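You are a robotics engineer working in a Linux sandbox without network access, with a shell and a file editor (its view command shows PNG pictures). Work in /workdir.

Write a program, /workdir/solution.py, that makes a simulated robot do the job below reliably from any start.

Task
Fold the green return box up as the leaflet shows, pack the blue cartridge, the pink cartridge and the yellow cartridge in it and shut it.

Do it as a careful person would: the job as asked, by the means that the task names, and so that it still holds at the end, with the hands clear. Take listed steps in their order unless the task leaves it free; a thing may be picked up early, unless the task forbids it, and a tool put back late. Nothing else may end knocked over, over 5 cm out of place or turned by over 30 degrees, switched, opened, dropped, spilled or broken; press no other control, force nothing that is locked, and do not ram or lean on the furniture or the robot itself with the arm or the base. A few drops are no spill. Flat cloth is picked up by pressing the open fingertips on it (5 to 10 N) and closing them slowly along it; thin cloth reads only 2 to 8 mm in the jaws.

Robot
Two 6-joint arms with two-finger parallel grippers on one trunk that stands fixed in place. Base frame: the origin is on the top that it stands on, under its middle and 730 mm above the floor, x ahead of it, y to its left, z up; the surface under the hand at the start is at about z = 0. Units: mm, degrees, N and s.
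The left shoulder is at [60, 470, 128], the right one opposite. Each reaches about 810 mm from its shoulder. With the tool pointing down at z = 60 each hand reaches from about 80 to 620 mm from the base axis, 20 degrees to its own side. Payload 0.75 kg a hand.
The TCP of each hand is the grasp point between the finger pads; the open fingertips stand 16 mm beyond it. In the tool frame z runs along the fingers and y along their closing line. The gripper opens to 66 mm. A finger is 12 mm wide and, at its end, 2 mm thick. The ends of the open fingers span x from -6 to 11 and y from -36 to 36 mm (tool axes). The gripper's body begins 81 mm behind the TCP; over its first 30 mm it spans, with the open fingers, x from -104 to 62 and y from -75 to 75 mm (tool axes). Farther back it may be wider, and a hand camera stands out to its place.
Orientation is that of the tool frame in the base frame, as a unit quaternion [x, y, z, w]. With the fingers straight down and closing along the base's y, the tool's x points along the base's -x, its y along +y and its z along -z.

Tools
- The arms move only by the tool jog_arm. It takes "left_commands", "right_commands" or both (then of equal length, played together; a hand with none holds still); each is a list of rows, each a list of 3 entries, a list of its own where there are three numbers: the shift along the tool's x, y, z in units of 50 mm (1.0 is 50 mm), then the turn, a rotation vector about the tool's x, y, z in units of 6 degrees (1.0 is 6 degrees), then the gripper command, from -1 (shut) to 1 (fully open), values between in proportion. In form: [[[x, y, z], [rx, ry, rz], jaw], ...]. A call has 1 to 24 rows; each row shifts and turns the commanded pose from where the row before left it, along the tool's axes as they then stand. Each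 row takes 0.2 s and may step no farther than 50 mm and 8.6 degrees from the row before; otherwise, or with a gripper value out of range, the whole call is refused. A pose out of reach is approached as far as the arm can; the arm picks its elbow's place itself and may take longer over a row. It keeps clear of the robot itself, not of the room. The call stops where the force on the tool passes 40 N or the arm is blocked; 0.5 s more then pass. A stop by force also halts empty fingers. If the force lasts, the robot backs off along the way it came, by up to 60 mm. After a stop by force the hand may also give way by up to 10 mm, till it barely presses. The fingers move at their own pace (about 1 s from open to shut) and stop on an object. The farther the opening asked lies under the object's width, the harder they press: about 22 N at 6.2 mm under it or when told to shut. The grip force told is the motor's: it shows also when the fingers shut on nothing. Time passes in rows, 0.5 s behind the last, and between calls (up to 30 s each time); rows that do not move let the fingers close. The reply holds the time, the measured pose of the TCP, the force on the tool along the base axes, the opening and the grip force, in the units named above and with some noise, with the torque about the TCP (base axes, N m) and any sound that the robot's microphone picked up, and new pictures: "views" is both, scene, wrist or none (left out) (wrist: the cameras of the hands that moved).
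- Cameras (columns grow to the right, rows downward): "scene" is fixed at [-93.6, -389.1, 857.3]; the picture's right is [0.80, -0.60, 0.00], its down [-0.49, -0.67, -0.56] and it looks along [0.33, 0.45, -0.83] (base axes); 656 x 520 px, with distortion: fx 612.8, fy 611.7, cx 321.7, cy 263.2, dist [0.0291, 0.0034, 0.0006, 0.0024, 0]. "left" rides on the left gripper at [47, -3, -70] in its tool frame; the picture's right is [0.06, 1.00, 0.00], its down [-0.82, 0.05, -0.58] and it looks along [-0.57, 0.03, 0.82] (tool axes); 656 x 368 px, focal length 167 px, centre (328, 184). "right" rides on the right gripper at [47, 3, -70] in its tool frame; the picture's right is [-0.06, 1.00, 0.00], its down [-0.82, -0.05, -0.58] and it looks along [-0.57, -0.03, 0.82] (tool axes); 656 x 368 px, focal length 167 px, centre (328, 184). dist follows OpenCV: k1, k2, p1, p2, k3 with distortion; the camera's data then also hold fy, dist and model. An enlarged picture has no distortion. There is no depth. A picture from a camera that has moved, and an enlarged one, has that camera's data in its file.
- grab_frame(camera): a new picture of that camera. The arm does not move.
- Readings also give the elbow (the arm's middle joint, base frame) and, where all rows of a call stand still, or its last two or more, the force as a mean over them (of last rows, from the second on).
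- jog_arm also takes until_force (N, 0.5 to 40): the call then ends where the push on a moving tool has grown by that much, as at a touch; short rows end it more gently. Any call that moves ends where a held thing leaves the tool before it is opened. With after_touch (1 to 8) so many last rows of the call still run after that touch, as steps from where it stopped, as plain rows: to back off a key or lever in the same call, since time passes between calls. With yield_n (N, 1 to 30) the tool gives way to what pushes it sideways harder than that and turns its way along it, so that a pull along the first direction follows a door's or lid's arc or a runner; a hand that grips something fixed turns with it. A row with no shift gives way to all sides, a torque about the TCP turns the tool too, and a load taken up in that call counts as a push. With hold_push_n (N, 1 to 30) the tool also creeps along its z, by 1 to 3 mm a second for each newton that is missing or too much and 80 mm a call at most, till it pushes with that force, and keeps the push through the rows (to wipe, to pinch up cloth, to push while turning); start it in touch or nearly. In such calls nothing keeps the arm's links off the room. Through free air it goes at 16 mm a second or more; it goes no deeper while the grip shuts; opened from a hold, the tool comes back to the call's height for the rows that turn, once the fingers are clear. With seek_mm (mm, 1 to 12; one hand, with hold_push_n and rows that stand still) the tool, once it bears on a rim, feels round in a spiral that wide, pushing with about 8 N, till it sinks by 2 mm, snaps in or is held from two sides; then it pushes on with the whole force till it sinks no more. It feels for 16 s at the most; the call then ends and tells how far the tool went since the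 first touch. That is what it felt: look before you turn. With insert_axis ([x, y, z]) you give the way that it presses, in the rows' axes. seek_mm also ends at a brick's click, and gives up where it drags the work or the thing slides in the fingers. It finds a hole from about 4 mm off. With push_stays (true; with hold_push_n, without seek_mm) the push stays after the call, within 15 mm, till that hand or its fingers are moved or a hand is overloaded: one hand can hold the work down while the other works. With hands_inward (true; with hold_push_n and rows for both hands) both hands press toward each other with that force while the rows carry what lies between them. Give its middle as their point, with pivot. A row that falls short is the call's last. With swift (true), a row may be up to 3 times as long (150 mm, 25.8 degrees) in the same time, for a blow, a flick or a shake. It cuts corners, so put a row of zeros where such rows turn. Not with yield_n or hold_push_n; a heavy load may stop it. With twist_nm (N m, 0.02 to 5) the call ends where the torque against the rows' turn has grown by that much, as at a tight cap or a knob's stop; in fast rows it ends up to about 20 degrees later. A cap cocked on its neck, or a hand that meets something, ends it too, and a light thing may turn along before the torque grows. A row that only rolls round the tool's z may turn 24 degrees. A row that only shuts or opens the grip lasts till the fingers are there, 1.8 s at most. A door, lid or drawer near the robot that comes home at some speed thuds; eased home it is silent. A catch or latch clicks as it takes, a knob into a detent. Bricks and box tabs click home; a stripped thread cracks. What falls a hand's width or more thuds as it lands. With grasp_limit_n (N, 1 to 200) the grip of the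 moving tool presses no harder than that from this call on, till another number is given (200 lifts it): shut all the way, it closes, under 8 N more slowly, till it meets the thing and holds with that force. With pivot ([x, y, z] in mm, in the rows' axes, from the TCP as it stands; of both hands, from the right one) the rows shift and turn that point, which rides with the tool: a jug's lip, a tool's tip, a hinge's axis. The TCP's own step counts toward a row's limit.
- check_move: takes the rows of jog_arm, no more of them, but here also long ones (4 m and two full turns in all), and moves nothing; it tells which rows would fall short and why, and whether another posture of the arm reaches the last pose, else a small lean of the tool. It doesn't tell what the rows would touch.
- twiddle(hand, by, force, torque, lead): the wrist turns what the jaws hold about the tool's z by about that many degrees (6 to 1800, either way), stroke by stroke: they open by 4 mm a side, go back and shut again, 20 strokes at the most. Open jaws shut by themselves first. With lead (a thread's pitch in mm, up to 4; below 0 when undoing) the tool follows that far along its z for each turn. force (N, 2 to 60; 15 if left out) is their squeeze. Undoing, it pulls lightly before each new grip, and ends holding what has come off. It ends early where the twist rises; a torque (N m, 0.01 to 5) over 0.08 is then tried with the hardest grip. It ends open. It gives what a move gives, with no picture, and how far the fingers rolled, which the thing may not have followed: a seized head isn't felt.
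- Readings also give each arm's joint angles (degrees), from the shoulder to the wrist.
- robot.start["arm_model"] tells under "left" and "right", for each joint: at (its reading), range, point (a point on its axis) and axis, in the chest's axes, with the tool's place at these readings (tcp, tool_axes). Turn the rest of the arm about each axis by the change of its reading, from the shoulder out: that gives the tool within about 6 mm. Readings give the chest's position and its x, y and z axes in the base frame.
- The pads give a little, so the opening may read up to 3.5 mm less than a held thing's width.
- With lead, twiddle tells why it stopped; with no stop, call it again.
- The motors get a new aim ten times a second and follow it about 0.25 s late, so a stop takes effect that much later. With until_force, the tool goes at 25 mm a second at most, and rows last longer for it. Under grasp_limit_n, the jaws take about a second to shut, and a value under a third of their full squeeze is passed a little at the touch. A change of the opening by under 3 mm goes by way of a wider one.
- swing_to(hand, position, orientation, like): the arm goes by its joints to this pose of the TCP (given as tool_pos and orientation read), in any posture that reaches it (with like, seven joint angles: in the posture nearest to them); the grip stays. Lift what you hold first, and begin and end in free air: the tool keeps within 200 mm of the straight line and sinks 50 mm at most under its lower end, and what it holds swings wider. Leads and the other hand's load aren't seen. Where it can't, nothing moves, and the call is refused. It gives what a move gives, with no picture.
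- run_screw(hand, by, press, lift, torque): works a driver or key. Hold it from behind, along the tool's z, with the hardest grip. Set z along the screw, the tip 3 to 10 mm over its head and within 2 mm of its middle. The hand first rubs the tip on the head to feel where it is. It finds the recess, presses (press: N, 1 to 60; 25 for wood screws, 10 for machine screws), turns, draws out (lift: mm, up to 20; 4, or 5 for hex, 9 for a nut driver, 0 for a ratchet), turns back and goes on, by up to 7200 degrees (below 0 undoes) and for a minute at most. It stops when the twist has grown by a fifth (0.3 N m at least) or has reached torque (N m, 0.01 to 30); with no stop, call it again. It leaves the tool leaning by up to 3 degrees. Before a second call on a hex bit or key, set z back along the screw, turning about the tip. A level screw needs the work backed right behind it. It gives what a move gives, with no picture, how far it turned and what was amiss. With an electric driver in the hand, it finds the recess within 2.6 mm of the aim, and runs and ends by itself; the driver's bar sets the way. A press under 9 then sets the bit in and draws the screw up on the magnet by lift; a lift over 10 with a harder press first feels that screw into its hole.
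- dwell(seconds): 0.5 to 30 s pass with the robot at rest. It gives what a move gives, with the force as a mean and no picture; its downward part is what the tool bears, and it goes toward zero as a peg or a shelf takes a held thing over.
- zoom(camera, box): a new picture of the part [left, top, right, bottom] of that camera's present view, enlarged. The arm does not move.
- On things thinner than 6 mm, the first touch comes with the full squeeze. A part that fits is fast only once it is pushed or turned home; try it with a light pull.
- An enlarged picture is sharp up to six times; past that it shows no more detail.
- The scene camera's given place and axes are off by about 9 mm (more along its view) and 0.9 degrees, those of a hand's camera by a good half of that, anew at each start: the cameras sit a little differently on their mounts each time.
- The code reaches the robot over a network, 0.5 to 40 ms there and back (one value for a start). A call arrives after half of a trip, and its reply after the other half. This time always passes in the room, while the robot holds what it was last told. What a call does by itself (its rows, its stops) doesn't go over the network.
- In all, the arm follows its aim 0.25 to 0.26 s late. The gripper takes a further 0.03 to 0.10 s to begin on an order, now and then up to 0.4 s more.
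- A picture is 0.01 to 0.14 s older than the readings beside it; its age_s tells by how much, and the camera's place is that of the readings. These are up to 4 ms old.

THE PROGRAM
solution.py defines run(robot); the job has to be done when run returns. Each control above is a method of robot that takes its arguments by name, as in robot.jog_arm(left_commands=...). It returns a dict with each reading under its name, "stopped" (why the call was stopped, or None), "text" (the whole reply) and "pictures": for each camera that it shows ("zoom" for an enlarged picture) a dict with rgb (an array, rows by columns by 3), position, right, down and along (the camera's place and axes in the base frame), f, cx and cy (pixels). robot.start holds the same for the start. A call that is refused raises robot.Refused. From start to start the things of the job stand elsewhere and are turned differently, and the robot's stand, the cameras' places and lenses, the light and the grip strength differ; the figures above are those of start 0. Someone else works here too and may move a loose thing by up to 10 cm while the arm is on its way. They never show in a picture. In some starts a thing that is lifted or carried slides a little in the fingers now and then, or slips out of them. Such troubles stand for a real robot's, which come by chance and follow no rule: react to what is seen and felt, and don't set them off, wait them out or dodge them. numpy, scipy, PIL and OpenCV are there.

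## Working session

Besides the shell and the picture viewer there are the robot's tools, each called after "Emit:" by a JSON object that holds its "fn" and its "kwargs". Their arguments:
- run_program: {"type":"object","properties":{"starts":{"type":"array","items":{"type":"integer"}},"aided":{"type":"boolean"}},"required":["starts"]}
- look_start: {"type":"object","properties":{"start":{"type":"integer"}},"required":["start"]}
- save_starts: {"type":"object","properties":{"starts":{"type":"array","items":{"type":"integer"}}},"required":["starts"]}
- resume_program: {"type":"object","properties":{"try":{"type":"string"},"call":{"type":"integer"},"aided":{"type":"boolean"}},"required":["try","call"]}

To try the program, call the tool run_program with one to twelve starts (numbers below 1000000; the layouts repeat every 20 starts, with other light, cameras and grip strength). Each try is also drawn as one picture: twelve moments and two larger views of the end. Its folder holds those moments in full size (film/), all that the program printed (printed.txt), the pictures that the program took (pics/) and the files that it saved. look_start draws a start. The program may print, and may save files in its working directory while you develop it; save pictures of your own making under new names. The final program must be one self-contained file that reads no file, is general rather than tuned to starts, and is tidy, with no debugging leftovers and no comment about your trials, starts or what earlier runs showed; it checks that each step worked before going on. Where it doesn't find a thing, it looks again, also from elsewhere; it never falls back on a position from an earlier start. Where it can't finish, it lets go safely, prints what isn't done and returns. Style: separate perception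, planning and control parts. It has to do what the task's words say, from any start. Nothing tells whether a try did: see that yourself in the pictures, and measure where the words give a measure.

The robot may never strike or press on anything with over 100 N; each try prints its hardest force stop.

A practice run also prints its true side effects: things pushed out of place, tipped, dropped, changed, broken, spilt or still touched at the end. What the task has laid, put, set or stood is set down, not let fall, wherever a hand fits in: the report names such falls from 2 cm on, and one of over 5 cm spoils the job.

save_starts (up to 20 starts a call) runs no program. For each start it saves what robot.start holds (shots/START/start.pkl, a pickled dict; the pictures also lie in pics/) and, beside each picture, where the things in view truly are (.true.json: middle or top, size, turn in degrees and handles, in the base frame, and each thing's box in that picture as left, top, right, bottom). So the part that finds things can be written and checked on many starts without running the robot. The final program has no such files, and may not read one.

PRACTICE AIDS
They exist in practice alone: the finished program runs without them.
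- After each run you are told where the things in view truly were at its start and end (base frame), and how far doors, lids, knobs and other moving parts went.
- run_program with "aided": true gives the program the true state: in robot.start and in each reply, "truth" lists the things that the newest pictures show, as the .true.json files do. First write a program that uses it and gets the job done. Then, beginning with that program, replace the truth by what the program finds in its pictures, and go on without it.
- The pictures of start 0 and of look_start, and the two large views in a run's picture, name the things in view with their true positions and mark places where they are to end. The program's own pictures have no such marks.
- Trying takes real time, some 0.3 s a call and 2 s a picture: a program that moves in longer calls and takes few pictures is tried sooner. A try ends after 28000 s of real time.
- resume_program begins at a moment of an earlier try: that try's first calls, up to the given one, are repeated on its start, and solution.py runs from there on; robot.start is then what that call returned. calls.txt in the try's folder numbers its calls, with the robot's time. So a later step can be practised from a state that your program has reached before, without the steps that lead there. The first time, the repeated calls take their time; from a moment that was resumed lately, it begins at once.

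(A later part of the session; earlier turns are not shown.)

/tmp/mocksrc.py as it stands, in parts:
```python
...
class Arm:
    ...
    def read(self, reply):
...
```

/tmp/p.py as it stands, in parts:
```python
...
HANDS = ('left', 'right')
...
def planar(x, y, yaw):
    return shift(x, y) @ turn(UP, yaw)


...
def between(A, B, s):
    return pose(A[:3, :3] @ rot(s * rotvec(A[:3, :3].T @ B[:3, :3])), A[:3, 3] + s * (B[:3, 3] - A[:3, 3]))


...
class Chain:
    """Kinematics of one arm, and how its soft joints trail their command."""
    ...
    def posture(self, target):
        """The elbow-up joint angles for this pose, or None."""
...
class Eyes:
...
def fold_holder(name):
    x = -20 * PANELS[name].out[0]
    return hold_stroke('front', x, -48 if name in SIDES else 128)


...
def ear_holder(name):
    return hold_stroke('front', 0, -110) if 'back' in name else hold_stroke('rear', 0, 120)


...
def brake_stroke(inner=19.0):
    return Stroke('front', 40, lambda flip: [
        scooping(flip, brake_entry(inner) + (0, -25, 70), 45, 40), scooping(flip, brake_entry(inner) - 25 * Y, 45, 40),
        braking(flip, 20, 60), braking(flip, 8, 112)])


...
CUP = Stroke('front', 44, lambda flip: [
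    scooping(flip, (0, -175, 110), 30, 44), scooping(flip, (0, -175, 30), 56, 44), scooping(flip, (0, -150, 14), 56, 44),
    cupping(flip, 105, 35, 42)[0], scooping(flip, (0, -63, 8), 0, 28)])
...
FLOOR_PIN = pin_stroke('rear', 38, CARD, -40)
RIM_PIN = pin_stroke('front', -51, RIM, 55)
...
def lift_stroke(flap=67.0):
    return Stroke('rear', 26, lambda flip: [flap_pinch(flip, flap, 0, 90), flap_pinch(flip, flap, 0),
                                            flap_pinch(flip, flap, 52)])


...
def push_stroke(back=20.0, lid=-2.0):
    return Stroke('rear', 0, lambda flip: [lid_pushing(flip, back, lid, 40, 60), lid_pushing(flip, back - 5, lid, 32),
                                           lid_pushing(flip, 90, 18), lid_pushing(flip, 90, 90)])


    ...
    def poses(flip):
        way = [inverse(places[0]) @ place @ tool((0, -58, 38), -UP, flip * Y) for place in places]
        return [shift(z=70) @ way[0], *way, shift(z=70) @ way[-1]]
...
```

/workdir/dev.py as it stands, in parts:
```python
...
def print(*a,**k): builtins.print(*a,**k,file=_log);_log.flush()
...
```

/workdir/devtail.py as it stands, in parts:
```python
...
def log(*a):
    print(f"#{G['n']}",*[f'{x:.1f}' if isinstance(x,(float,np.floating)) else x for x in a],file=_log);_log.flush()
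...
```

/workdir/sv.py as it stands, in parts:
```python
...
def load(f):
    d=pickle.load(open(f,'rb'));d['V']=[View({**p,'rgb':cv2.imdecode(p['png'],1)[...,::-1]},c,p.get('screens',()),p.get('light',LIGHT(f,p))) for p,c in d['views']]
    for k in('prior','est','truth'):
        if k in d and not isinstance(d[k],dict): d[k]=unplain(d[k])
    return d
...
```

View /workdir/v/a.png

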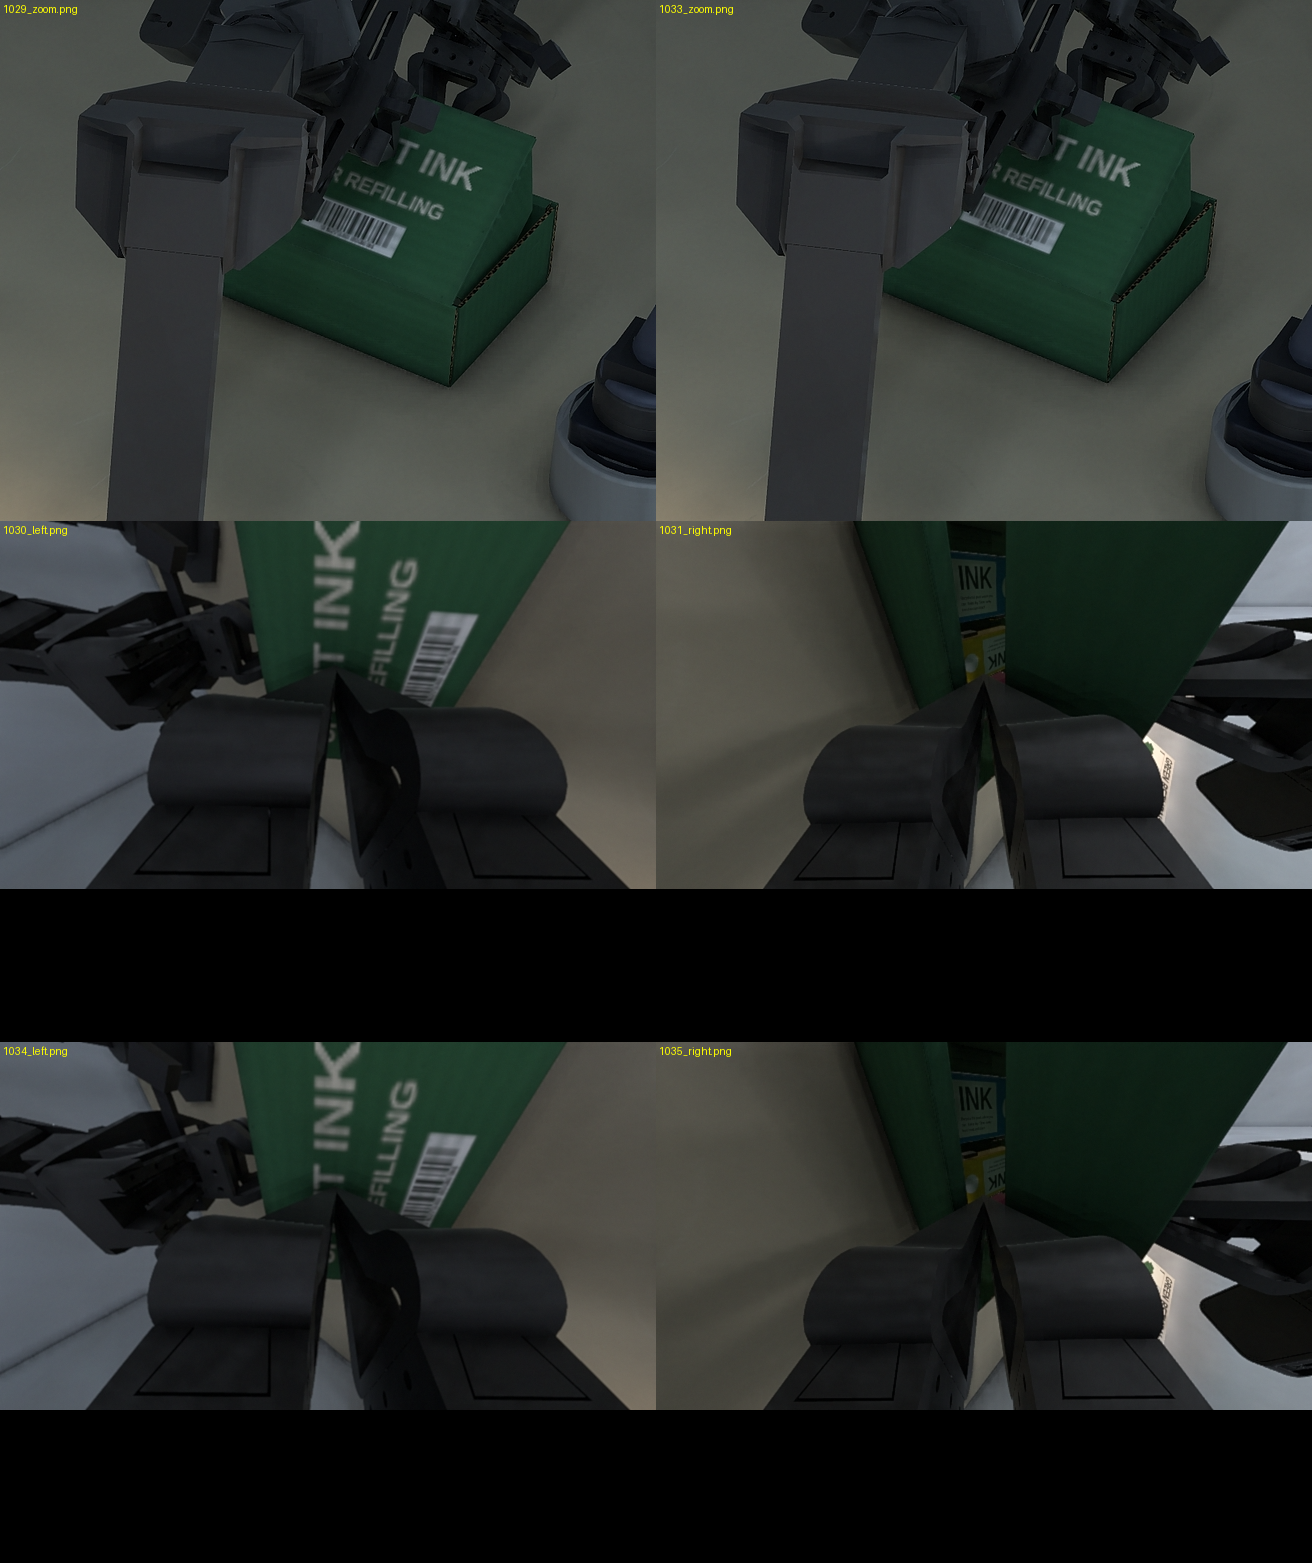

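```bash
cd /workdir; cat src/[1-5]*.py > /tmp/p.py; python - <<'E'
exec(open('/tmp/p.py').read())
import pickle
np.set_printoptions(precision=0,suppress=True,linewidth=200)
S=pickle.load(open('runs/077_start55/ck3.pk','rb'))
ch={h:Chain(S['start'],h) for h in HANDS}
print(np.degrees(ch['left'].limits).T)
for name,pl in (('55',planar(187,-29,11)),('nom',planar(200,85,0)),('30',planar(175,-25,12)),('lid',planar(205,-55,0))):
  for sn,st,h in (('floorpin',FLOOR_PIN,'left'),('earhold',ear_holder('left front ear'),'left'),('push',push_stroke(),'left'),('rimpin',RIM_PIN,'right'),('cup',CUP,'right'),('brake',brake_stroke(),'right'),('foldhold',fold_holder('flap'),'right'),('sidehold',fold_holder('left side'),'right'),('lift',lift_stroke(),'left')):
    P=[pl@M for M in st.poses(1)]
    Q=[between(a,b,s) for a,b in zip(P,P[1:]) for s in np.linspace(0,1,8)]
    qs=[ch[h].posture(M) for M in Q]
    qs=np.degrees([q for q in qs if q is not None]).reshape(-1,6)
    if len(qs): print(name,sn,len(qs),len(Q),'q4',qs[:,3].min().round(),qs[:,3].max().round(),'q5',qs[:,4].min().round(),qs[:,4].max().round())
E
grep -a -n "^--61[23]" runs/077_start55/texts.txt | cut -c1-500
```

```text
[[-175. -104.    2. -175. -105. -175.]
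 [ 175.   70.  178.  175.  126.  175.]]
55 floorpin 8 8 q4 9.0 84.0 q5 4.0 23.0
55 earhold 8 8 q4 8.0 40.0 q5 5.0 25.0
55 push 16 24 q4 4.0 147.0 q5 6.0 32.0
55 rimpin 8 8 q4 79.0 96.0 q5 39.0 39.0
55 cup 32 32 q4 0.0 93.0 q5 31.0 57.0
55 brake 24 24 q4 -11.0 73.0 q5 32.0 76.0
55 foldhold 8 8 q4 22.0 31.0 q5 30.0 43.0
55 sidehold 8 8 q4 37.0 57.0 q5 28.0 41.0
55 lift 16 16 q4 -2.0 9.0 q5 25.0 111.0
nom floorpin 8 8 q4 42.0 95.0 q5 21.0 33.0
nom earhold 8 8 q4 37.0 72.0 q5 24.0 40.0
nom push 24 24 q4 27.0 71.0 q5 28.0 73.0
nom rimpin 8 8 q4 81.0 111.0 q5 19.0 21.0
nom cup 32 32 q4 0.0 126.0 q5 18.0 72.0
nom brake 24 24 q4 -6.0 101.0 q5 18.0 93.0
nom foldhold 7 8 q4 9.0 11.0 q5 48.0 63.0
nom sidehold 8 8 q4 21.0 34.0 q5 23.0 37.0
nom lift 16 16 q4 -9.0 31.0 q5 45.0 101.0
30 floorpin 8 8 q4 -72.0 28.0 q5 -1.0 22.0
30 earhold 8 8 q4 3.0 18.0 q5 4.0 25.0
30 push 14 24 q4 -54.0 40.0 q5 -12.0 31.0
30 rimpin 8 8 q4 80.0 96.0 q5 38.0 39.0
30 cup 32 32 q4 0.0 94.0 q5 31.0 57.0
30 brake 24 24 q4 -11.0 74.0 q5 31.0 76.0
30 foldhold 8 8 q4 22.0 30.0 q5 30.0 43.0
30 sidehold 8 8 q4 36.0 57.0 q5 27.0 40.0
30 lift 16 16 q4 -1.0 4.0 q5 25.0 110.0
lid floorpin 8 8 q4 30.0 66.0 q5 16.0 30.0
lid earhold 8 8 q4 29.0 56.0 q5 18.0 32.0
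lid push 24 24 q4 15.0 101.0 q5 23.0 40.0
lid rimpin 8 8 q4 85.0 110.0 q5 31.0 33.0
lid cup 32 32 q4 0.0 106.0 q5 24.0 55.0
lid brake 24 24 q4 -8.0 82.0 q5 25.0 74.0
lid foldhold 8 8 q4 17.0 26.0 q5 24.0 38.0
lid sidehold 8 8 q4 33.0 62.0 q5 21.0 35.0
lid lift 16 16 q4 -8.0 27.0 q5 31.0 114.0
612:--612 jog_arm 
613:--613 jog_arm left hand out of reach, approached as far as the arm can: row 1 (row 1: the arm can't take that pose from this posture; short by 19.0 mm and 3.0 degrees)
```

```bash
cd /workdir; ./lg 077_start45 | sed -n '1,/CK3/p' | grep -v -E "cart|drag" | cut -c1-170 | awk 'NR<14 || /ear|LBE|TROUBLE|CK/' | head -70; python sv.py v/a.png e runs/077_start45/look1129.pk
```

```text
#32 calib True s386 l290 l304 l269 l203 l301 r284 r261 r266 r283 s396 [0.5 0.4 0.4 0.4 0.3 0.4 0.3 0.5 0.4 0.3 0.5] [-0.9 12.4 12.8 -0.4 0.8 -0.4] [0.9 -0.8 0.3 -1.2 0.2 
#33 CK0 find the things clock 67 real 96 T[170 244 -27] 
#72 ! stopped in row 2 (left hand): the held thing left the tool; the commanded pose is now the measured one []
#72 TROUBLE stopped in row 2 (left hand): the held thing left the tool; the commanded pose is now the measured one send:1402<follow:1414<swing:1440<travel:1512<carry:1743
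#80 look2 708/31 d[-1.9 -1.0 0.2] 
#85 look3 768/165 d[-1.7 -0.9 0.2] 
#97 look3 500/194 d[-2.3 -0.8 -0.7] 
#118 look3 521/263 d[-2.8 0.7 -0.5] 
#122 look3 524/272 d[-2.5 0.5 -0.5] 
#134 look3 468/249 d[-2.7 0.7 -0.4] 
#153 look3 472/299 d[-2.3 1.4 0.2] 
#208 calib True s457 l278 l353 l336 l191 l333 l361 l288 l344 l237 r276 r301 r331 r307 r347 r319 r275 r293 s456 [0.6 0.4 0.4 0.4 0.5 0.7 0.6 0.6 0.6 0.6 0.6 0.6 0.6 0.4 0.
#208 CK1 lay the blank ready clock 374 real 461 T[225 54 -3] 
#311 fold left side 151 [2.1 3.5 -0.6] T[226 57 -3] RBE-30 RFE-30 LS150 LBE-39 LFE-39
#316 look3 572/268 d[2.4 1.3 0.4] RFE-41/-30 LS90/91 LBE-28/-26 LFE-26/-26
#318 CK2 fold the side walls up clock 555 real 669 T[226 57 -3] RBE-30 RFE-30 LBE-26 LFE-26
#342 ear right back ear 166 2.8 [0.2 -4.4 -1. ] T[227 59 -3] RS84 RBE160 RFE-30 LBE-26 LFE-26
#355 look3 734/364 d[2.2 0.6 0.5] LBE-26/-26
#376 ear left back ear 166 2.7 [-6.5 -5.6 -0.7] T[227 61 -3 TILT1] RBE92 RFE-30 LBE157 LFE-26
#383 look3 760/281 d[2.4 0.6 0.5] LBE77/93
#389 look3 845/358 d[2.4 0.5 0.5] LBE77/93
#394 look3 854/355 d[2.3 0.4 0.6] LBE77/93
#408 ear left back ear 176 3.3 [-9. -2.7 -2.9] T[227 62 -3] RBE92 RFE-29 LS87 LBE161 LFE-26
#415 look3 707/337 d[2.0 1.1 0.9] LBE76/94
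#421 look3 822/387 d[2.0 0.8 0.9] LBE76/94
#426 look3 827/410 d[2.0 0.8 0.9] LBE76/94
#440 ear left back ear 176 3.4 [-11.1 -2.6 -2.1] T[228 63 -2] RBE92 RFE-29 LS88 LBE160 LFE-26
#447 look3 705/346 d[2.4 0.8 0.0] LBE72/94
#449 TROUBLE the left back ear does not stay folded bend:2122<fold_ears:2135<attempt:2078
#460 look2 557/297 d[1.8 0.6 0.0] LBE72/94
#463 look2 645/357 d[1.7 0.7 0.0] LBE72/94
#468 look3 771/459 d[1.9 0.3 0.1] LBE72/94
#484 ear left back ear 166 2.4 [-3.8 -3.4 -1.1] T[228 65 -2] RBE92 RFE-29 LS87 LBE158 LFE-26
#491 look3 690/363 d[2.5 1.0 0.3] LBE76/94
#497 look3 768/444 d[1.7 0.7 0.3] LBE76/94
#502 look3 767/490 d[1.6 0.8 0.3] LBE76/94
#516 ear left back ear 176 2.5 [-9.6 -2.6 -1.3] T[228 67 -2] RBE92 RFE-29 LS85 LBE159 LFE-26
#523 look3 664/350 d[1.8 0.5 0.3] LBE74/93
#529 look3 741/475 d[1.7 1.1 0.4] LBE74/93
#534 look3 748/474 d[1.8 1.0 0.4] LBE74/93
#546 ear left back ear 176 2.8 [-9.1 -2.8 -0.5] T[228 69 -2] RBE92 RFE-29 LS85 LBE160 LFE-26
#553 look3 656/396 d[2.1 0.4 0.3] LBE72/93
#555 TROUBLE the left back ear does not stay folded bend:2122<fold_ears:2135<attempt:2078
#566 look2 516/310 d[2.2 0.4 0.2] LBE72/93
#569 look2 593/377 d[2.1 0.3 0.3] LBE72/93
#574 look3 729/488 d[2.2 0.3 0.3] LBE72/93
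#582 ear left back ear 166 2.4 [-5.6 -1.4 0.4] T[229 70 -2 TILT1] RBE92 RFE-29 LS84 LBE157 LFE-26
#589 look3 662/351 d[2.0 1.2 0.1] LBE74/92
#595 look3 755/458 d[2.2 0.0 0.1] LBE74/92
#600 look3 763/461 d[2.2 0.0 0.0] LBE75/92
#612 ear left back ear 176 2.8 [-7.8 -1.4 -1.8] T[229 71 -2] RBE92 RFE-29 LS83 LBE160 LFE-26
#619 look3 667/331 d[2.0 1.1 0.2] LBE79/92
#625 look3 761/424 d[2.2 0.0 0.1] LBE79/92
#630 look3 771/414 d[2.1 0.2 0.1] LBE79/92
#646 ear left back ear 176 3.2 [-7.9 -2. -2.8] T[230 73 -2] RBE92 RFE-29 LS83 LBE161 LFE-26
#653 look3 685/329 d[1.7 0.7 0.3] LBE73/93
#655 TROUBLE the left back ear does not stay folded bend:2122<fold_ears:2135<attempt:2078
#668 look2 540/283 d[1.7 0.6 0.3] LBE73/93
#671 look2 586/260 d[1.8 0.7 0.2] LBE73/93
#676 look3 702/367 d[1.7 0.7 0.3] LBE73/93
#684 ear left back ear 166 2.8 [-4.8 -1.4 0.6] T[231 74 -2 TILT1] RBE92 RFE-29 LS82 LBE156 LFE-26
#691 look3 609/276 d[1.6 1.1 -0.0] LBE88/91
#712 ear left back ear 176 2.7 [-9.4 -3.7 -0.6] T[231 75 -3] RBE92 RFE-29 LS83 LBE159 LFE-26
#719 look3 621/306 d[2.0 0.9 -0.1] LBE93/92
#746 ear right front ear 145 3.8 [-5. 3.7 -6.4] T[232 74 -3 TILT2] RBE92 RFE153 LS85 LBE92 LFE-26
#774 ear left front ear 145 3.1 [-1. 3.7 -0.3] T[232 73 -2 TILT1] RBE92 LBE92 LFE147
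#783 CK3 turn the ears in clock 1246 real 1573 T[232 73 -3] RBE92 LS88 LBE92 LFE87
```

View /workdir/v/a.png

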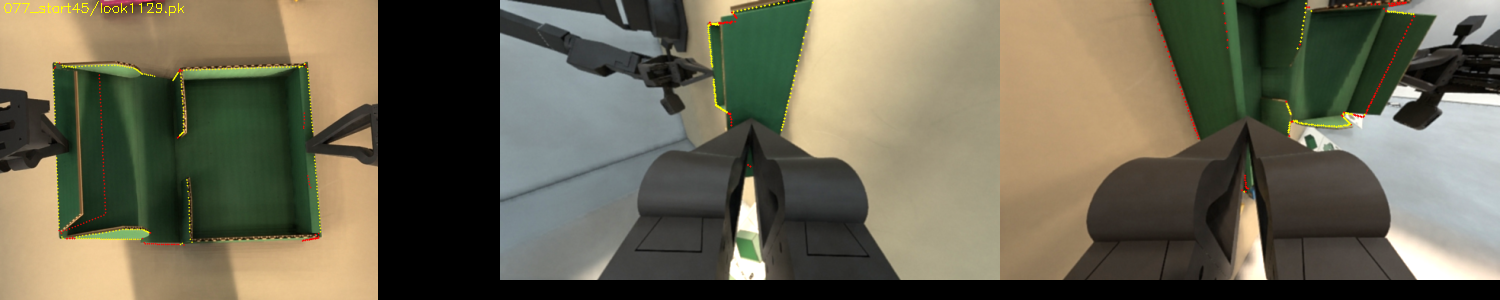

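```bash
cd /workdir; sed -n 1,215p src/3vision.py; python sv.py v/a.png e runs/077_start45/look0383.pk runs/077_start45/look1224.pk
```

```text
# ---------------------------------------------------------------- perception

def camera_pose(picture):
    axes = np.stack([picture['right'], picture['down'], picture['along']], 1)
    return pose(nearest_rotation(axes), picture['position'])


class View:
    """A picture, the pose of its camera, and which pixels are green (1), bare (-1) or hidden by something (0).
    The screens are spheres that stand for the dark arms; the bare top is taken to be at least as bright as `light`."""

    def __init__(self, picture, camera, screens=(), light=0.0):
        self.camera = camera
        self.focal = np.array([picture['f'], picture.get('fy', picture['f'])])
        self.centre = np.array([picture['cx'], picture['cy']]) - 0.5
        rgb = np.ascontiguousarray(picture['rgb'], np.uint8)
        if 'dist' in picture:
            lens = np.array([[self.focal[0], 0, self.centre[0]], [0, self.focal[1], self.centre[1]], [0, 0, 1]])
            rgb = cv2.undistort(rgb, lens, np.asarray(picture['dist'], float))
        self.rgb = cv2.GaussianBlur(rgb.astype(np.float32), (0, 0), 0.6)
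        red, green, blue = cv2.split(self.rgb)
        tint = np.minimum((green - red) / (green + red + 10), (green - blue) / (green + blue + 10) + 0.05)
        value = self.rgb.max(2)
        self.bright = max(light, np.percentile(np.append(value[tint < 0.08], light), 85))
        self.green = tint - 0.085
        dark = np.full(value.shape, 0.4, np.float32)
        for *middle, radius in screens:
            depth = (middle - camera[:3, 3]) @ camera[:3, 2]
            if depth > 100:
                cv2.circle(dark, self.project(np.array(middle)).astype(int).tolist(),
                           int((radius + 22) * self.focal[0] / depth), 0.62, -1)
        covered = (self.green < 0) & ((value < dark * self.bright) | (blue > 1.15 * red) |
                                      (self.rgb.min(2) < 0.45 * value))
        covered = cv2.morphologyEx(covered.astype(np.uint8), cv2.MORPH_OPEN, np.ones((5, 5)))
        self.hidden = cv2.dilate(covered, np.ones((5, 5))).astype(np.float32)
        self.kind = np.where(self.green > 0, 1, self.hidden - 1).astype(np.float32)

    def project(self, points, camera=None):
        camera = self.camera if camera is None else camera
        local = (points - camera[:3, 3]) @ camera[:3, :3]
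        return local[..., :2] / np.maximum(local[..., 2:], 1e-3) * self.focal + self.centre

    def rays(self, pixels):
        return np.column_stack([(pixels - self.centre) / self.focal, np.ones(len(pixels))]) @ self.camera[:3, :3].T

    def on_level(self, pixels, height):
        rays = self.rays(pixels)
        return self.camera[:3, 3] + rays * ((height - self.camera[2, 3]) / np.minimum(rays[:, 2:], -1e-3))

    @staticmethod
    def sample(image, pixels, outside=0.0):
        """The image's values at these pixels."""
        if not pixels.size:
            return np.zeros(pixels.shape[:-1], np.float32)
        grid = np.clip(pixels, -9, 9999).astype(np.float32).reshape(len(pixels), -1, 2)
        return cv2.remap(image, grid, None, cv2.INTER_LINEAR, borderValue=outside).reshape(pixels.shape[:-1])


def sweep_poses(views, images, points, weights, xs, ys, yaws):
    """The planar pose at which the weighted points meet the highest values in the images, and that mean value."""
    shifts = np.array(list(product(xs, ys, [0])), np.float32)
    best = (-np.inf, None)
    for yaw in yaws:
        cloud = apply(turn(UP, yaw), points).astype(np.float32) + shifts[:, None]
        scores = sum(view.sample(image, view.project(cloud, view.camera.astype(np.float32))) @ weights
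                     for view, image in zip(views, images))
        if scores.max() > best[0]:
            best = (scores.max(), planar(*shifts[scores.argmax(), :2], yaw))
    return best[1], best[0] / weights[weights > 0].sum()


def search_pose(views, images, points, weights, near, reach, swing, step=12):
    """Coarse to fine search within `reach` mm and `swing` degrees of a planar pose."""
    pitch = step / 2
    while True:
        offsets = np.arange(-int(reach / step), int(reach / step) + 1) * step
        yaws = yaw_of(near) + np.arange(-int(swing / pitch), int(swing / pitch) + 1) * pitch
        blurred = [cv2.GaussianBlur(image, (0, 0), step / 5) for image in images]
        near, score = sweep_poses(views, blurred, points, weights, near[0, 3] + offsets, near[1, 3] + offsets, yaws)
        if step <= 3:
            return near, score
        reach, swing, step, pitch = 1.5 * step, min(swing, 1.5 * pitch), step / 2, pitch / 2


def search_box(box, views, reach, swing, step=12):
    """Where the box, folded as it is, covers most green and least bare top."""
    model = box.moved(np.eye(4))
    points = np.r_[model.surface()[::3], model.outline()[::2]]
    place, score = search_pose(views, [view.kind for view in views], points, np.ones(len(points), np.float32),
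                               box.pose, reach, swing, step)
    return box.moved(place), score


def search_blank(view, near, reach, swing, step):
    """Where the flat blank covers green and has bare top around it."""
    around = (BLANK.edge_points + 14 * BLANK.edge_normals)[::4]
    around = np.insert(around[BLANK.panel_at(around) < 0], 2, 0, axis=1)
    inside = Box(np.eye(4)).surface()[::3]
    weights = np.r_[np.ones(len(inside)), -np.ones(len(around))].astype(np.float32)
    return search_pose([view], [view.kind], np.r_[inside, around], weights, near, reach, swing, step)


def find_blank(views):
    """The flat blank, looked for all over the first view and checked in the others; None if it is not there."""
    guesses = [search_blank(views[0], planar(220, 150, yaw), 260, 24, 16)[0] for yaw in range(0, 360, 45)]
    best = Box(max(guesses, key=lambda guess: sum(search_blank(view, guess, 48, 8, 8)[1] for view in views)))
    return best if (views[0].sample(views[0].kind, views[0].project(best.surface())) > 0).mean() > 0.3 else None


def find_leaflet(views):
    """The frame of the leaflet's lower edge, from the grid of green drawings on it; None if it is not in view."""
    big = [(u + a, 51 + b) for u in (-103, 103) for a in (-18, 0, 18) for b in (-20, 0, 20)]
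    small = [(u + a, v) for u in (-151, -50, 50, 151) for v in (140, 225) for a in (-12, 12)]
    blank = list(product((-190, -170, -30, 0, 30, 55, 155, 185), (20, 50, 80))) + \
        list(product((-203, -101, 0, 101, 203), (110, 143, 188, 260))) + list(product((-103, 103), (2, 100)))
    weights = np.r_[np.ones(len(big + small)), -1.2 * np.ones(len(blank))].astype(np.float32)
    images = [(view.green > -0.01).astype(np.float32) for view in views]
    place, score = search_pose(views, images, on_leaflet(big + small + blank), weights, planar(470, 150, 0), 420, 30)
    return place if score > 0.35 else None


Edges = namedtuple('Edges', 'panels points heights pixels normals')


def first_hits(frames, eye, rays):
    """How far along each ray the nearest panel lies, in lengths of the ray."""
    nearest = np.full(len(rays), np.inf)
    for number, frame in enumerate(frames):
        origin, ways = (eye - frame[:3, 3]) @ frame[:3, :3], rays @ frame[:3, :3]
        far = ((CARD if origin[2] > CARD / 2 else 0) - origin[2]) / np.where(ways[:, 2] == 0, 1e-9, ways[:, 2])
        hit = (far > 0) & (BLANK.panel_at(origin[:2] + far[:, None] * ways[:, :2]) == number)
        nearest[hit] = np.minimum(nearest[hit], far[hit])
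    return nearest


def expected_edges(box, view):
    """The edge points of the box at which the picture should turn from green to something else."""
    frames, eye = box.frames(), view.camera[:3, 3]
    panels, points, outward = BLANK.edge_panels, BLANK.edge_points, BLANK.edge_normals
    eyes = np.einsum('nij,ni->nj', frames[:, :3, :3], eye - frames[:, :3, 3])[panels]
    heights = np.where(eyes[:, 2] > CARD / 2, CARD, 0)
    spots, inside = (placed(frames, panels, points - inset * outward, heights) for inset in (0, 1.5))
    pixels = view.project(spots)
    along = view.project(placed(frames, panels, points + outward[:, ::-1] * (1, -1), heights)) - pixels
    normals = along[:, ::-1] * (1, -1) / np.maximum(np.linalg.norm(along, axis=1, keepdims=True), 1e-6)
    depth = ((pixels - view.project(inside)) * normals).sum(1)
    normals *= np.sign(depth)[:, None]
    rim = ((view.project(placed(frames, panels, points, CARD - heights)) - pixels) * normals).sum(1)
    keep = (view.sample(view.hidden, pixels, 1.0) < 0.5) & (np.abs(depth) > 0.12)
    index = np.flatnonzero(keep)
    distance = np.linalg.norm(inside[index] - eye, axis=1)
    seen = (1 - first_hits(frames, eye, inside[index] - eye)) * distance < 1.5
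    free = np.isinf(first_hits(frames, eye, view.rays(pixels[index] + 2.5 * normals[index])))
    cut, rim = BLANK.edge_cut[index], rim[index]
    index = index[seen & ((free & (cut | (rim < 0.5))) | (cut & (rim > 1.0)))]
    return Edges(panels[index], points[index], heights[index], pixels[index], normals[index])


def edge_offsets(view, edges, reach):
    """How far along its normal each edge shows in the picture (pixels); NaN where it does not."""
    steps = np.arange(-reach, reach + 0.1, 0.5)
    lines = edges.pixels[:, None] + steps[:, None] * edges.normals[:, None]
    green, hidden = view.sample(view.green, lines), view.sample(view.hidden, lines, 1.0)
    ends = (green[:, :-1] > 0) & (green[:, 1:] <= 0) & (hidden[:, 1:] < 0.5)
    offsets = np.where(ends, steps[:-1] + 0.5 * green[:, :-1] / np.maximum(green[:, :-1] - green[:, 1:], 1e-6), np.inf)
    offsets = offsets[np.arange(len(offsets)), np.abs(offsets).argmin(1)]
    return np.where(np.isfinite(offsets), offsets, np.nan)


def matched_edges(box, view, reach):
    """The expected edges that show, each with the pixel where it does."""
    edges = expected_edges(box, view)
    offsets = edge_offsets(view, edges, reach)
    edges = edges._replace(pixels=edges.pixels + offsets[:, None] * edges.normals)
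    return Edges(*(part[np.isfinite(offsets)] for part in edges))


def misfit(view, edges, frames, camera):
    pixels = view.project(placed(frames, edges.panels, edges.points, edges.heights), camera)
    return ((pixels - edges.pixels) * edges.normals).sum(1)


def softened(errors, scale):
    """Residuals whose squares grow only slowly past `scale`."""
    return np.sign(errors) * scale * np.sqrt(np.log1p((errors / scale) ** 2))


def support(box, views, panels=NAMES):
    """How many edge points of these panels show where they should, and how many points speak against them."""
    numbers = [NAMES.index(name) for name in panels]
    found = missing = 0.0
    for view in views:
        edges = expected_edges(box, view)
        offsets = edge_offsets(view, edges, 3)[np.isin(edges.panels, numbers)]
        fits = np.nan_to_num(np.exp(-(offsets / 2.2) ** 4))
        faces = view.project(box.surface()[np.isin(BLANK.face_panels, numbers)])
        found += fits.sum()
        missing += (1 - fits).sum() + 3 * (view.sample(view.kind, faces) < -0.9).sum()
    return found, missing


def cover(box, view, pitch=12):
    """How much more green than bare top the box covers in the view, in squares of `pitch` mm."""
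    eye = view.camera[:3, 3]
    toward = apply(box.pose, (0, 50, 40)) - eye
    across = np.linalg.svd([toward])[2][1:]
    rays = toward + np.mgrid[-240:241:pitch, -240:241:pitch].reshape(2, -1).T @ across
    return view.sample(view.kind, view.project(eye + rays[np.isfinite(first_hits(box.frames(), eye, rays))])).sum()


def carried_by(name):
    """A panel and all that hang on it."""
    return [name] + [far for child in NAMES if PANELS[child].parent == name for far in carried_by(child)]
```

View /workdir/v/a.png

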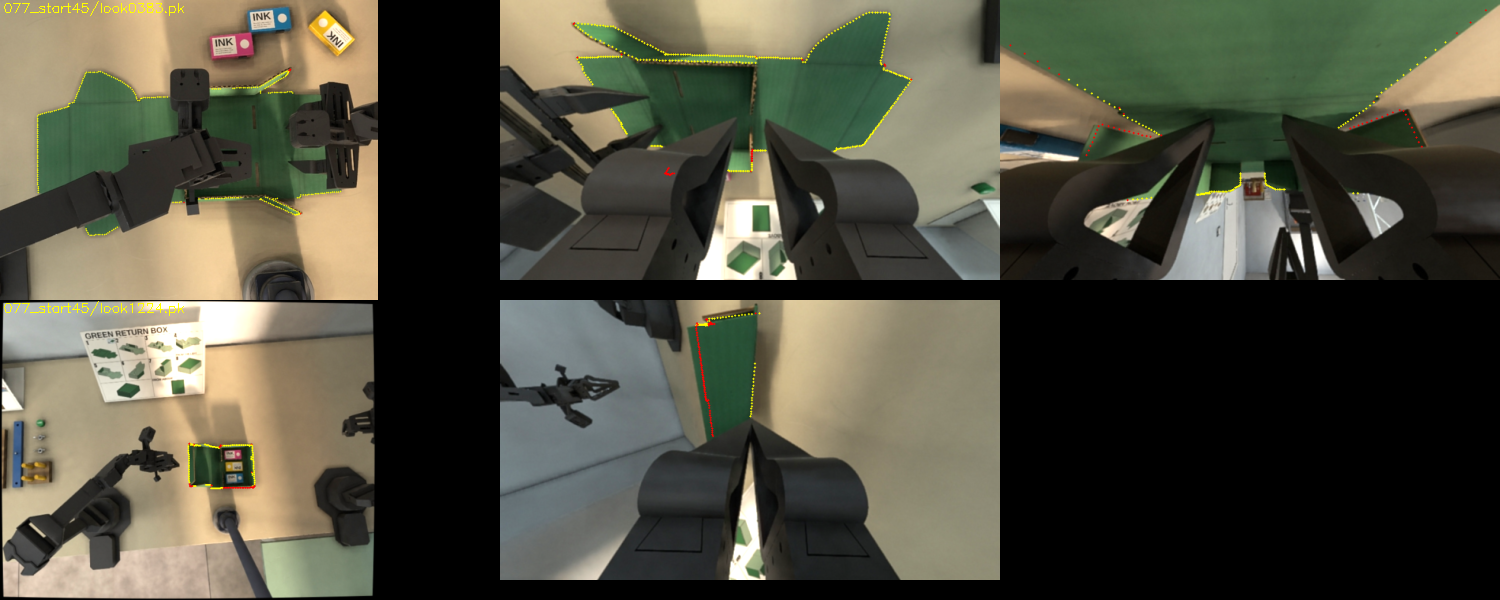

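```bash
cd /workdir; sed -n 215,275p src/3vision.py; sed -n '/    def look/,/    def find_all/p' src/3vision.py | head -60; python - <<'E'
import re,glob
bad=[]
for f in sorted(glob.glob('runs/07[27]_*/log.txt')):
    seen=set()
    for l in open(f,errors='ignore'):
        if ' look' in l:
            for n,a,b in re.findall(r'([A-Z]{1,3})(-?\d+)/(-?\d+)',l):
                if n in('BW','WT','IW','FW'): continue
                if abs(int(a)-int(b))>8 and n not in seen and int(b)>0: seen.add(n);bad.append(f'{f[5:-8]} {l.split()[0]} {n}{a}/{b}')
print('; '.join(bad))
E
```

```text
def scan_creases(box, views, ranges, step):
    """The box with these creases, the first of which carries the others, at the angles that the views bear out best."""
    def score(option):
        found, missing = support(option, views, carried_by(next(iter(ranges))))
        covered = sum(cover(option, view) for view in views) if len(ranges) > 1 else 0
        return found - 0.4 * missing + covered - 0.04 * sum(abs(option[name] - box[name]) for name in ranges)

    grid = product(*(np.arange(low, high + 1, step) for low, high in ranges.values()))
    return max([box] + [box.folded(dict(zip(ranges, angles))) for angles in grid], key=score)


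def refine_box(box, views, doubts, reaches=(9, 6, 4, 2.5, 2.5)):
    """Fit the box's pose and the creases in `doubts` (name: degrees) to the edges; also how sure each value is."""
    spread = np.r_[8, 8, 4, 1.0, 0.4, list(doubts.values())]

    def model(values):
        return Box(box.pose @ planar(*values[:3]), {**box.angles, **{
            name: box[name] + change for name, change in zip(doubts, values[5:])}})

    def residuals(scaled):
        values = scaled * spread
        frames = shift(z=values[3]) @ model(values).frames()
        errors = [misfit(view, edges, frames, view.camera) + values[4] for view, edges in zip(views, matches)]
        return np.r_[softened(np.concatenate(errors), reach / 3) / 1.5, scaled]

    scaled = np.zeros(len(spread))
    for reach in reaches:
        matches = [matched_edges(model(scaled * spread), view, reach) for view in views]
        result = least_squares(residuals, scaled, max_nfev=5)
        scaled = result.x
    errors = np.sqrt(np.diag(np.linalg.inv(result.jac.T @ result.jac))) * spread
    return model(scaled * spread), {'place': np.hypot(*errors[:2]), 'yaw': errors[2], **dict(zip(doubts, errors[5:]))}


def fit_box(box, views, ranges):
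    """The box as the views show it, and whether it fits them."""
    if ranges:
        box, _ = refine_box(box, views, {}, (9, 5))
    wide = {name: ranges[name] for name in NAMES if name in ranges and ranges[name][1] - ranges[name][0] > 85}
    if len(wide) == 2:
        box = scan_creases(box, views, wide, 5.0)
    for name in ranges:
        box = scan_creases(box, views, {name: ranges[name]}, 3.0)
    box, _ = refine_box(box, views, {name: 5.0 if name in ranges else 2.0 for name in NAMES
                                     if name in ranges or box[name] not in (0, 90)})
    scores = [support(box, [view]) for view in views]
    return box, any(found > 60 and found > ratio * missing
                    for (found, missing), ratio in [(np.sum(scores, 0), 0.7), *product(scores, [2])])


def fit_camera(box, view):
    """The edges of the flat blank in a view whose camera is known only roughly; None if too few show."""
    start = box.pose @ inverse(search_blank(view, box.pose, 64, 16, 8)[0]) @ view.camera
    frames, values = box.frames(), np.zeros(6)
    for reach in (12, 9, 6, 4, 3, 2, 2):
        view.camera = start @ nudge(values)
        edges = matched_edges(box, view, reach)
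        values = least_squares(lambda v: np.r_[softened(misfit(view, edges, frames, start @ nudge(v)), reach / 3),
                                               v / (12, 12, 12, 3, 3, 3)], values, max_nfev=6).x
    view.camera = start @ nudge(values)
    def look(self, arms, ranges=None):
        """Fit the box to new pictures, with the creases in `ranges` (name: lowest and highest angle) unknown."""
        ranges = ranges or {}
        views = [self.view(around=self.room.box.outline())] + [self.view(arm) for arm in arms]
        box, fits = fit_box(self.room.box, views, ranges)
        if not fits:
            views[0] = self.view()
            box, fits = fit_box(search_box(self.room.box, views, 144, 42)[0], views, ranges)
        note_look(self, views, ranges, box, fits)  # DEV
        if not fits:
            raise Trouble('the box does not show as expected')
        self.room.box = box
        return views


072_start17 #834 LF74/85; 072_start18 #302 LS117/88; 072_start18 #365 LBE72/93; 072_start18 #965 L85/94; 072_start18 #965 LF72/86; 072_start19 #285 LS114/89; 072_start19 #353 LBE79/93; 072_start19 #928 LF102/86; 072_start2 #319 LS115/89; 072_start26 #1066 L83/95; 072_start26 #1066 LF75/85; 072_start30 #1428 LF73/86; 072_start8 #409 LBE85/94; 072_start8 #972 L85/94; 072_start8 #972 LF73/85; 077_start40 #979 LF75/87; 077_start42 #922 LF75/85; 077_start43 #357 LS118/86; 077_start43 #490 LFE72/89; 077_start43 #1028 LF70/86; 077_start44 #1093 LF70/86; 077_start45 #383 LBE77/93; 077_start45 #986 RLW11/20; 077_start45 #1129 LF98/64; 077_start46 #279 RS116/87; 077_start46 #478 RFE108/84; 077_start46 #484 RBE101/92; 077_start46 #1028 LF74/85; 077_start47 #840 LF69/85; 077_start52 #947 LF73/85; 077_start52 #947 LLW97/88; 077_start54 #994 L85/94; 077_start54 #994 LF76/86
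```

```bash
cd /workdir; F='s/ (R|L)[BF]E-?[0-9]{2,3}\b//g'; ./lg 077_start40 | awk -F'[# ]' '$2>618 && $2<735' | sed -E "$F" | cut -c1-150; grep -a -E "^--(63[5-9]|68[01]) " runs/077_start40/texts.txt | cut -c1-200; echo; ./lg 077_start50 | awk -F'[# ]' '$2>590 && $2<760' | sed -E "$F"| grep -v look | cut -c1-150; ./lg 077_start45 | awk -F'[# ]' '$2>50 && $2<100' | cut -c1-150; grep -a -E "^--(7[0-9]) " runs/077_start45/texts.txt | cut -c1-250 | grep -v "jog_arm $"
```

```text
#624 look2 530/227 d[2.7 -1.5 -1.6] RLW20/20
#627 look2 430/189 d[2.9 -1.4 -1.5] 
#639 ! stopped in row 1 (left hand):  40 N  []
#639 TROUBLE stopped in row 1 (left hand):  40 N  send:1402<grip:1479<pry:1802<start_crease:1774<fold_up:2126
#648 look2 580/211 d[3.4 -3.0 -1.5] LLW-2/1
#651 look2 382/174 d[2.9 -1.5 -1.3] 
#664 pry left wing -1 table 1.4 card 4.4 angle -2.2 width 45.3 41.8 0.1
#670 look2 390/231 d[3.1 -1.6 -1.1] LLW-1/0
#673 look2 405/169 d[3.1 -1.8 -1.1] 
#681 ! stopped in row 1 (left hand):  40 N  []
#681 TROUBLE stopped in row 1 (left hand):  40 N  send:1402<grip:1479<pry:1802<start_crease:1774<fold_up:2126
#689 look2 565/209 d[3.0 -3.9 -1.0] LLW-2/1
#693 look3 627/239 d[3.1 -4.0 -1.0] 
#706 look3 650/240 d[3.7 -3.3 -1.4] 
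#710 look3 556/207 d[3.5 -2.7 -1.1] 
#724 pry left wing -1 table 1.3 card 4.2 angle -2.4 width 47.3 46.7 18.1
#731 look3 529/236 d[3.7 -3.2 -1.5] LLW20/21
--635 jog_arm 
--636 jog_arm 
--637 jog_arm 
--638 jog_arm 
--639 jog_arm stops so far: 1, the hardest at 40 N / stopped in row 1 (left hand): the force on the tool passed its limit at 40 N (the readings are from after the stop); the commanded pose is now the 
--680 jog_arm stops so far: 1, the hardest at 40 N
--681 jog_arm stops so far: 2, the hardest at 40 N / stopped in row 1 (left hand): the force on the tool passed its limit at 40 N (the readings are from after the stop); the commanded pose is now the 

#596 raised [-0.9 1.1 0.9] T[198 89 10] FW88 WT64 IW24 RS88 LS87
#603 ! stopped in row 3 (right hand): the held thing left the tool; the commanded pose is now the measured one []
#605 ! stopped in row 3 (right hand): the held thing left the tool; the commanded pose is now the measured one []
#606 cupped 24.0 [11.3 -7.4 -8.1] T[188 96 12] WT96 IW58
#613 squeezed 8.4 [-3.2 3.4 3.5] T[202 87 11] WT70 IW110
#614 drawn 8.4 [3.5 -3.7 1.7] T[195 91 11 TILT1] WT70 IW110
#615 loosed 14.1 [3. -3.5 1.7] T[195 90 11] WT70 IW109
#619 CK4 roll the front wall over the ears clock 982 real 1279 T[195 92 11] WT70 IW109
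#635 lock [62.4 62.4] 0 T[195 92 11] WT70 IW109
#649 squeezed 8.1 [-0.2 1.2 1.1] T[195 93 12] WT70 IW110
#650 drawn 8.1 [-0.1 -1.4 0.5] T[195 93 12] WT70 IW110
#651 loosed 14.1 [-0.8 -1.1 0.7] T[195 92 12] WT70 IW109
#669 lock [62. 62.] 0 T[195 92 12] WT69 IW109
#683 squeezed 8.1 [-0.7 -1.2 -3.6] T[196 95 12] WT70 IW110
#684 drawn 8.1 [0.1 -2.8 -2.5] T[195 94 12] WT70 IW110
#685 loosed 14.3 [-0.5 -2.6 -2.6] T[196 93 12] WT70 IW109
#701 lock [62.2 62.2] 0 T[196 94 12] WT70 IW109
#703 TROUBLE the tabs have not clicked home lock_front:2164<attempt:2078
#729 lock [62.1 62.1] 0 T[196 95 12] WT70 IW107
#742 squeezed 8.0 [-0.4 -1.7 -3.7] T[195 98 12] WT70 IW110
#743 drawn 8.0 [0.4 -4.4 -5.2] T[195 98 12 TILT1] WT71 IW109
#744 ! None ["right hand out of reach, approached as far as the arm can: row 1 (row 1: the arm can't take that pose from this posture; short by 0.0 mm
#744 loosed 14.1 [-0.1 -4.2 -5.2] T[195 97 12] WT75 IW104
#757 ! None ['heard: click, click']
#53 cart blue 1.1 [421. -34.] 16.0 d [2.3 1.9] 0.3
#56 cart pink 1.7 [340. 45.] 16.0 d [0.1 0. ] -1.9
#61 cart pink 0.8 [337. 44.] 16.0 d [-2.6 -1.4] -0.9
#67 cart pink 0.7 [338. 44.] 16.0 d [-2.2 -1.2] -0.5
#72 ! stopped in row 2 (left hand): the held thing left the tool; the commanded pose is now the measured one []
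#72 TROUBLE stopped in row 2 (left hand): the held thing left the tool; the commanded pose is now the measured one send:1402<follow:1414<swing:1440<tr
#80 look2 708/31 d[-1.9 -1.0 0.2] 
#85 look3 768/165 d[-1.7 -0.9 0.2] 
#97 look3 500/194 d[-2.3 -0.8 -0.7] 
--72 jog_arm stopped in row 2 (left hand): the held thing left the tool; the commanded pose is now the measured one
--79 zoom 2.56 times; it has an f, cx and cy of its own
```

```bash
cd /workdir; F='s/ (R|L)[BF]E-?[0-9]{2,3}\b//g; s/T\[[-0-9 ]*(TILT[0-9]*)?\]/\1/'; for s in 40 42 43 44 45 46 47 49 52 54; do echo $s $(./lg 077_start$s | grep -a -E "cupped|squeezed|drawn|loosed| lock \[|click" | sed -E "$F; s/^#[0-9]* //; s/! None//" | tr '\n' '|'); done | cut -c1-330; ./lg 077_start50 | awk -F'[# ]' '$2>755 && $2<775' | sed -E "$F"| grep -v look | cut -c1-150
```

```text
40 cupped 23.3 [14.1 -4. -0.9] WT96 IW64|squeezed 8.4 [-1.1 2.3 2.8] WT70 IW110|drawn 8.4 [3. -0.9 1.7] TILT1 WT71 IW109|loosed 14.3 [3. -0.9 1.6] WT77 IW102| ['heard: click, click']|lock [61.6 61.6] 2 |
42 cupped 28.5 [5.7 0. -0. ] WT96 IW58|squeezed 8.2 [-1.8 1.8 2.7] WT72 IW109|drawn 8.2 [-0.2 1.6 0.9] WT72 IW108|loosed 14.3 [0.9 4.5 5.1] WT77 IW102| ['heard: click, click']|lock [60.7 60.7] 2 |
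43 cupped 25.2 [8.1 -7.1 -7.4] WT97 IW57|squeezed 8.5 [-5.9 3. 2.5] WT71 IW109|drawn 8.5 [4.5 -0.8 0.3] WT71 IW109|loosed 14.2 [4.4 -1.3 0.4] WT76 IW103| ['heard: click, click']|lock [60.1 60.1] 2 |
44 cupped 23.9 [2.7 -2. -9.6] WT96 IW59|squeezed 8.4 [1.2 2.3 6.4] WT71 IW110|drawn 8.4 [0.5 -1.2 -5. ] WT79 IW102|loosed 14.4 [1.6 1.6 -2.6] WT79 IW100| ['heard: click, click']|lock [61.5 61.5] 2 |
45 cupped 22.0 [1.7 -3.1 -13.2] WT97 IW56|squeezed 8.3 [1.1 2.6 5. ] WT72 IW108|drawn 8.3 [1.3 2.7 2.1] WT72 IW108|loosed 14.5 [1.2 2.7 2.5] WT78 IW101| ['heard: click, click']|lock [61.4 61.4] 2 |
46 cupped 26.0 [-4. 2.3 -12.4] WT96 IW53|squeezed 8.5 [2.8 -3.1 0.5] WT71 IW109|drawn 8.5 [0.5 1.2 -1.4] WT71 IW109|loosed 14.5 [-2.4 -1.1 0.2] WT78 IW102| ['heard: click, click']|lock [61.5 61.5] 2 |
47 cupped 23.0 [1.7 -2.2 -1. ] WT97 IW64|squeezed 8.6 [0.2 3.9 4.9] WT71 IW109|drawn 8.6 [-0.2 -0.3 3.8] WT72 IW108|loosed 14.3 [0.4 1.5 5.6] WT79 IW101| ['heard: click, click']|lock [60.5 60.5] 2 |
49 cupped 25.0 [2.3 -4.9 -13.5] WT96 IW54|squeezed 8.6 [1. 4. 0.1] WT70 IW110|drawn 8.6 [1.9 -3.7 -1.8] TILT1 WT70 IW110|loosed 13.6 [2.5 -3.4 -1.7] WT78 IW101| ['heard: click, click']|lock [61.3 61.3] 2 |
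52 cupped 24.5 [6.7 -3.7 -7.5] WT96 IW58|squeezed 8.0 [-1.2 4.2 0.1] WT71 IW109|drawn 8.0 [0.9 -2.5 -1.9] TILT1 WT72 IW109|loosed 14.0 [0.6 -2.8 -1.8] WT77 IW102| ['heard: click, click']|lock [60.3 60.3] 2 |
54 cupped 24.8 [3.1 -1.1 -8.2] WT96 IW57|squeezed 21.0 [-0.2 0.8 0.2] WT84 IW82|drawn 8.6 [-1. -0.1 -1.6] WT70 IW110|loosed 14.3 [-0.5 0.2 -1.2] WT70 IW109|lock [62.3 62.3] 0 WT70 IW108|squeezed 8.1 [-0.2 0.9 -0.7] WT70 IW110|drawn 8.1 [0. -0.9 -0.6] TILT1 WT70 IW110|loosed 14.6 [1.1 3.5 5.8] WT70 IW109|lock [62. 62.] 0 WT70 IW1
#757 ! None ['heard: click, click']
#760 lock [60.1 60.1] 2 
#762 CK5 lock the front wall clock 1158 real 1474  WT88
```

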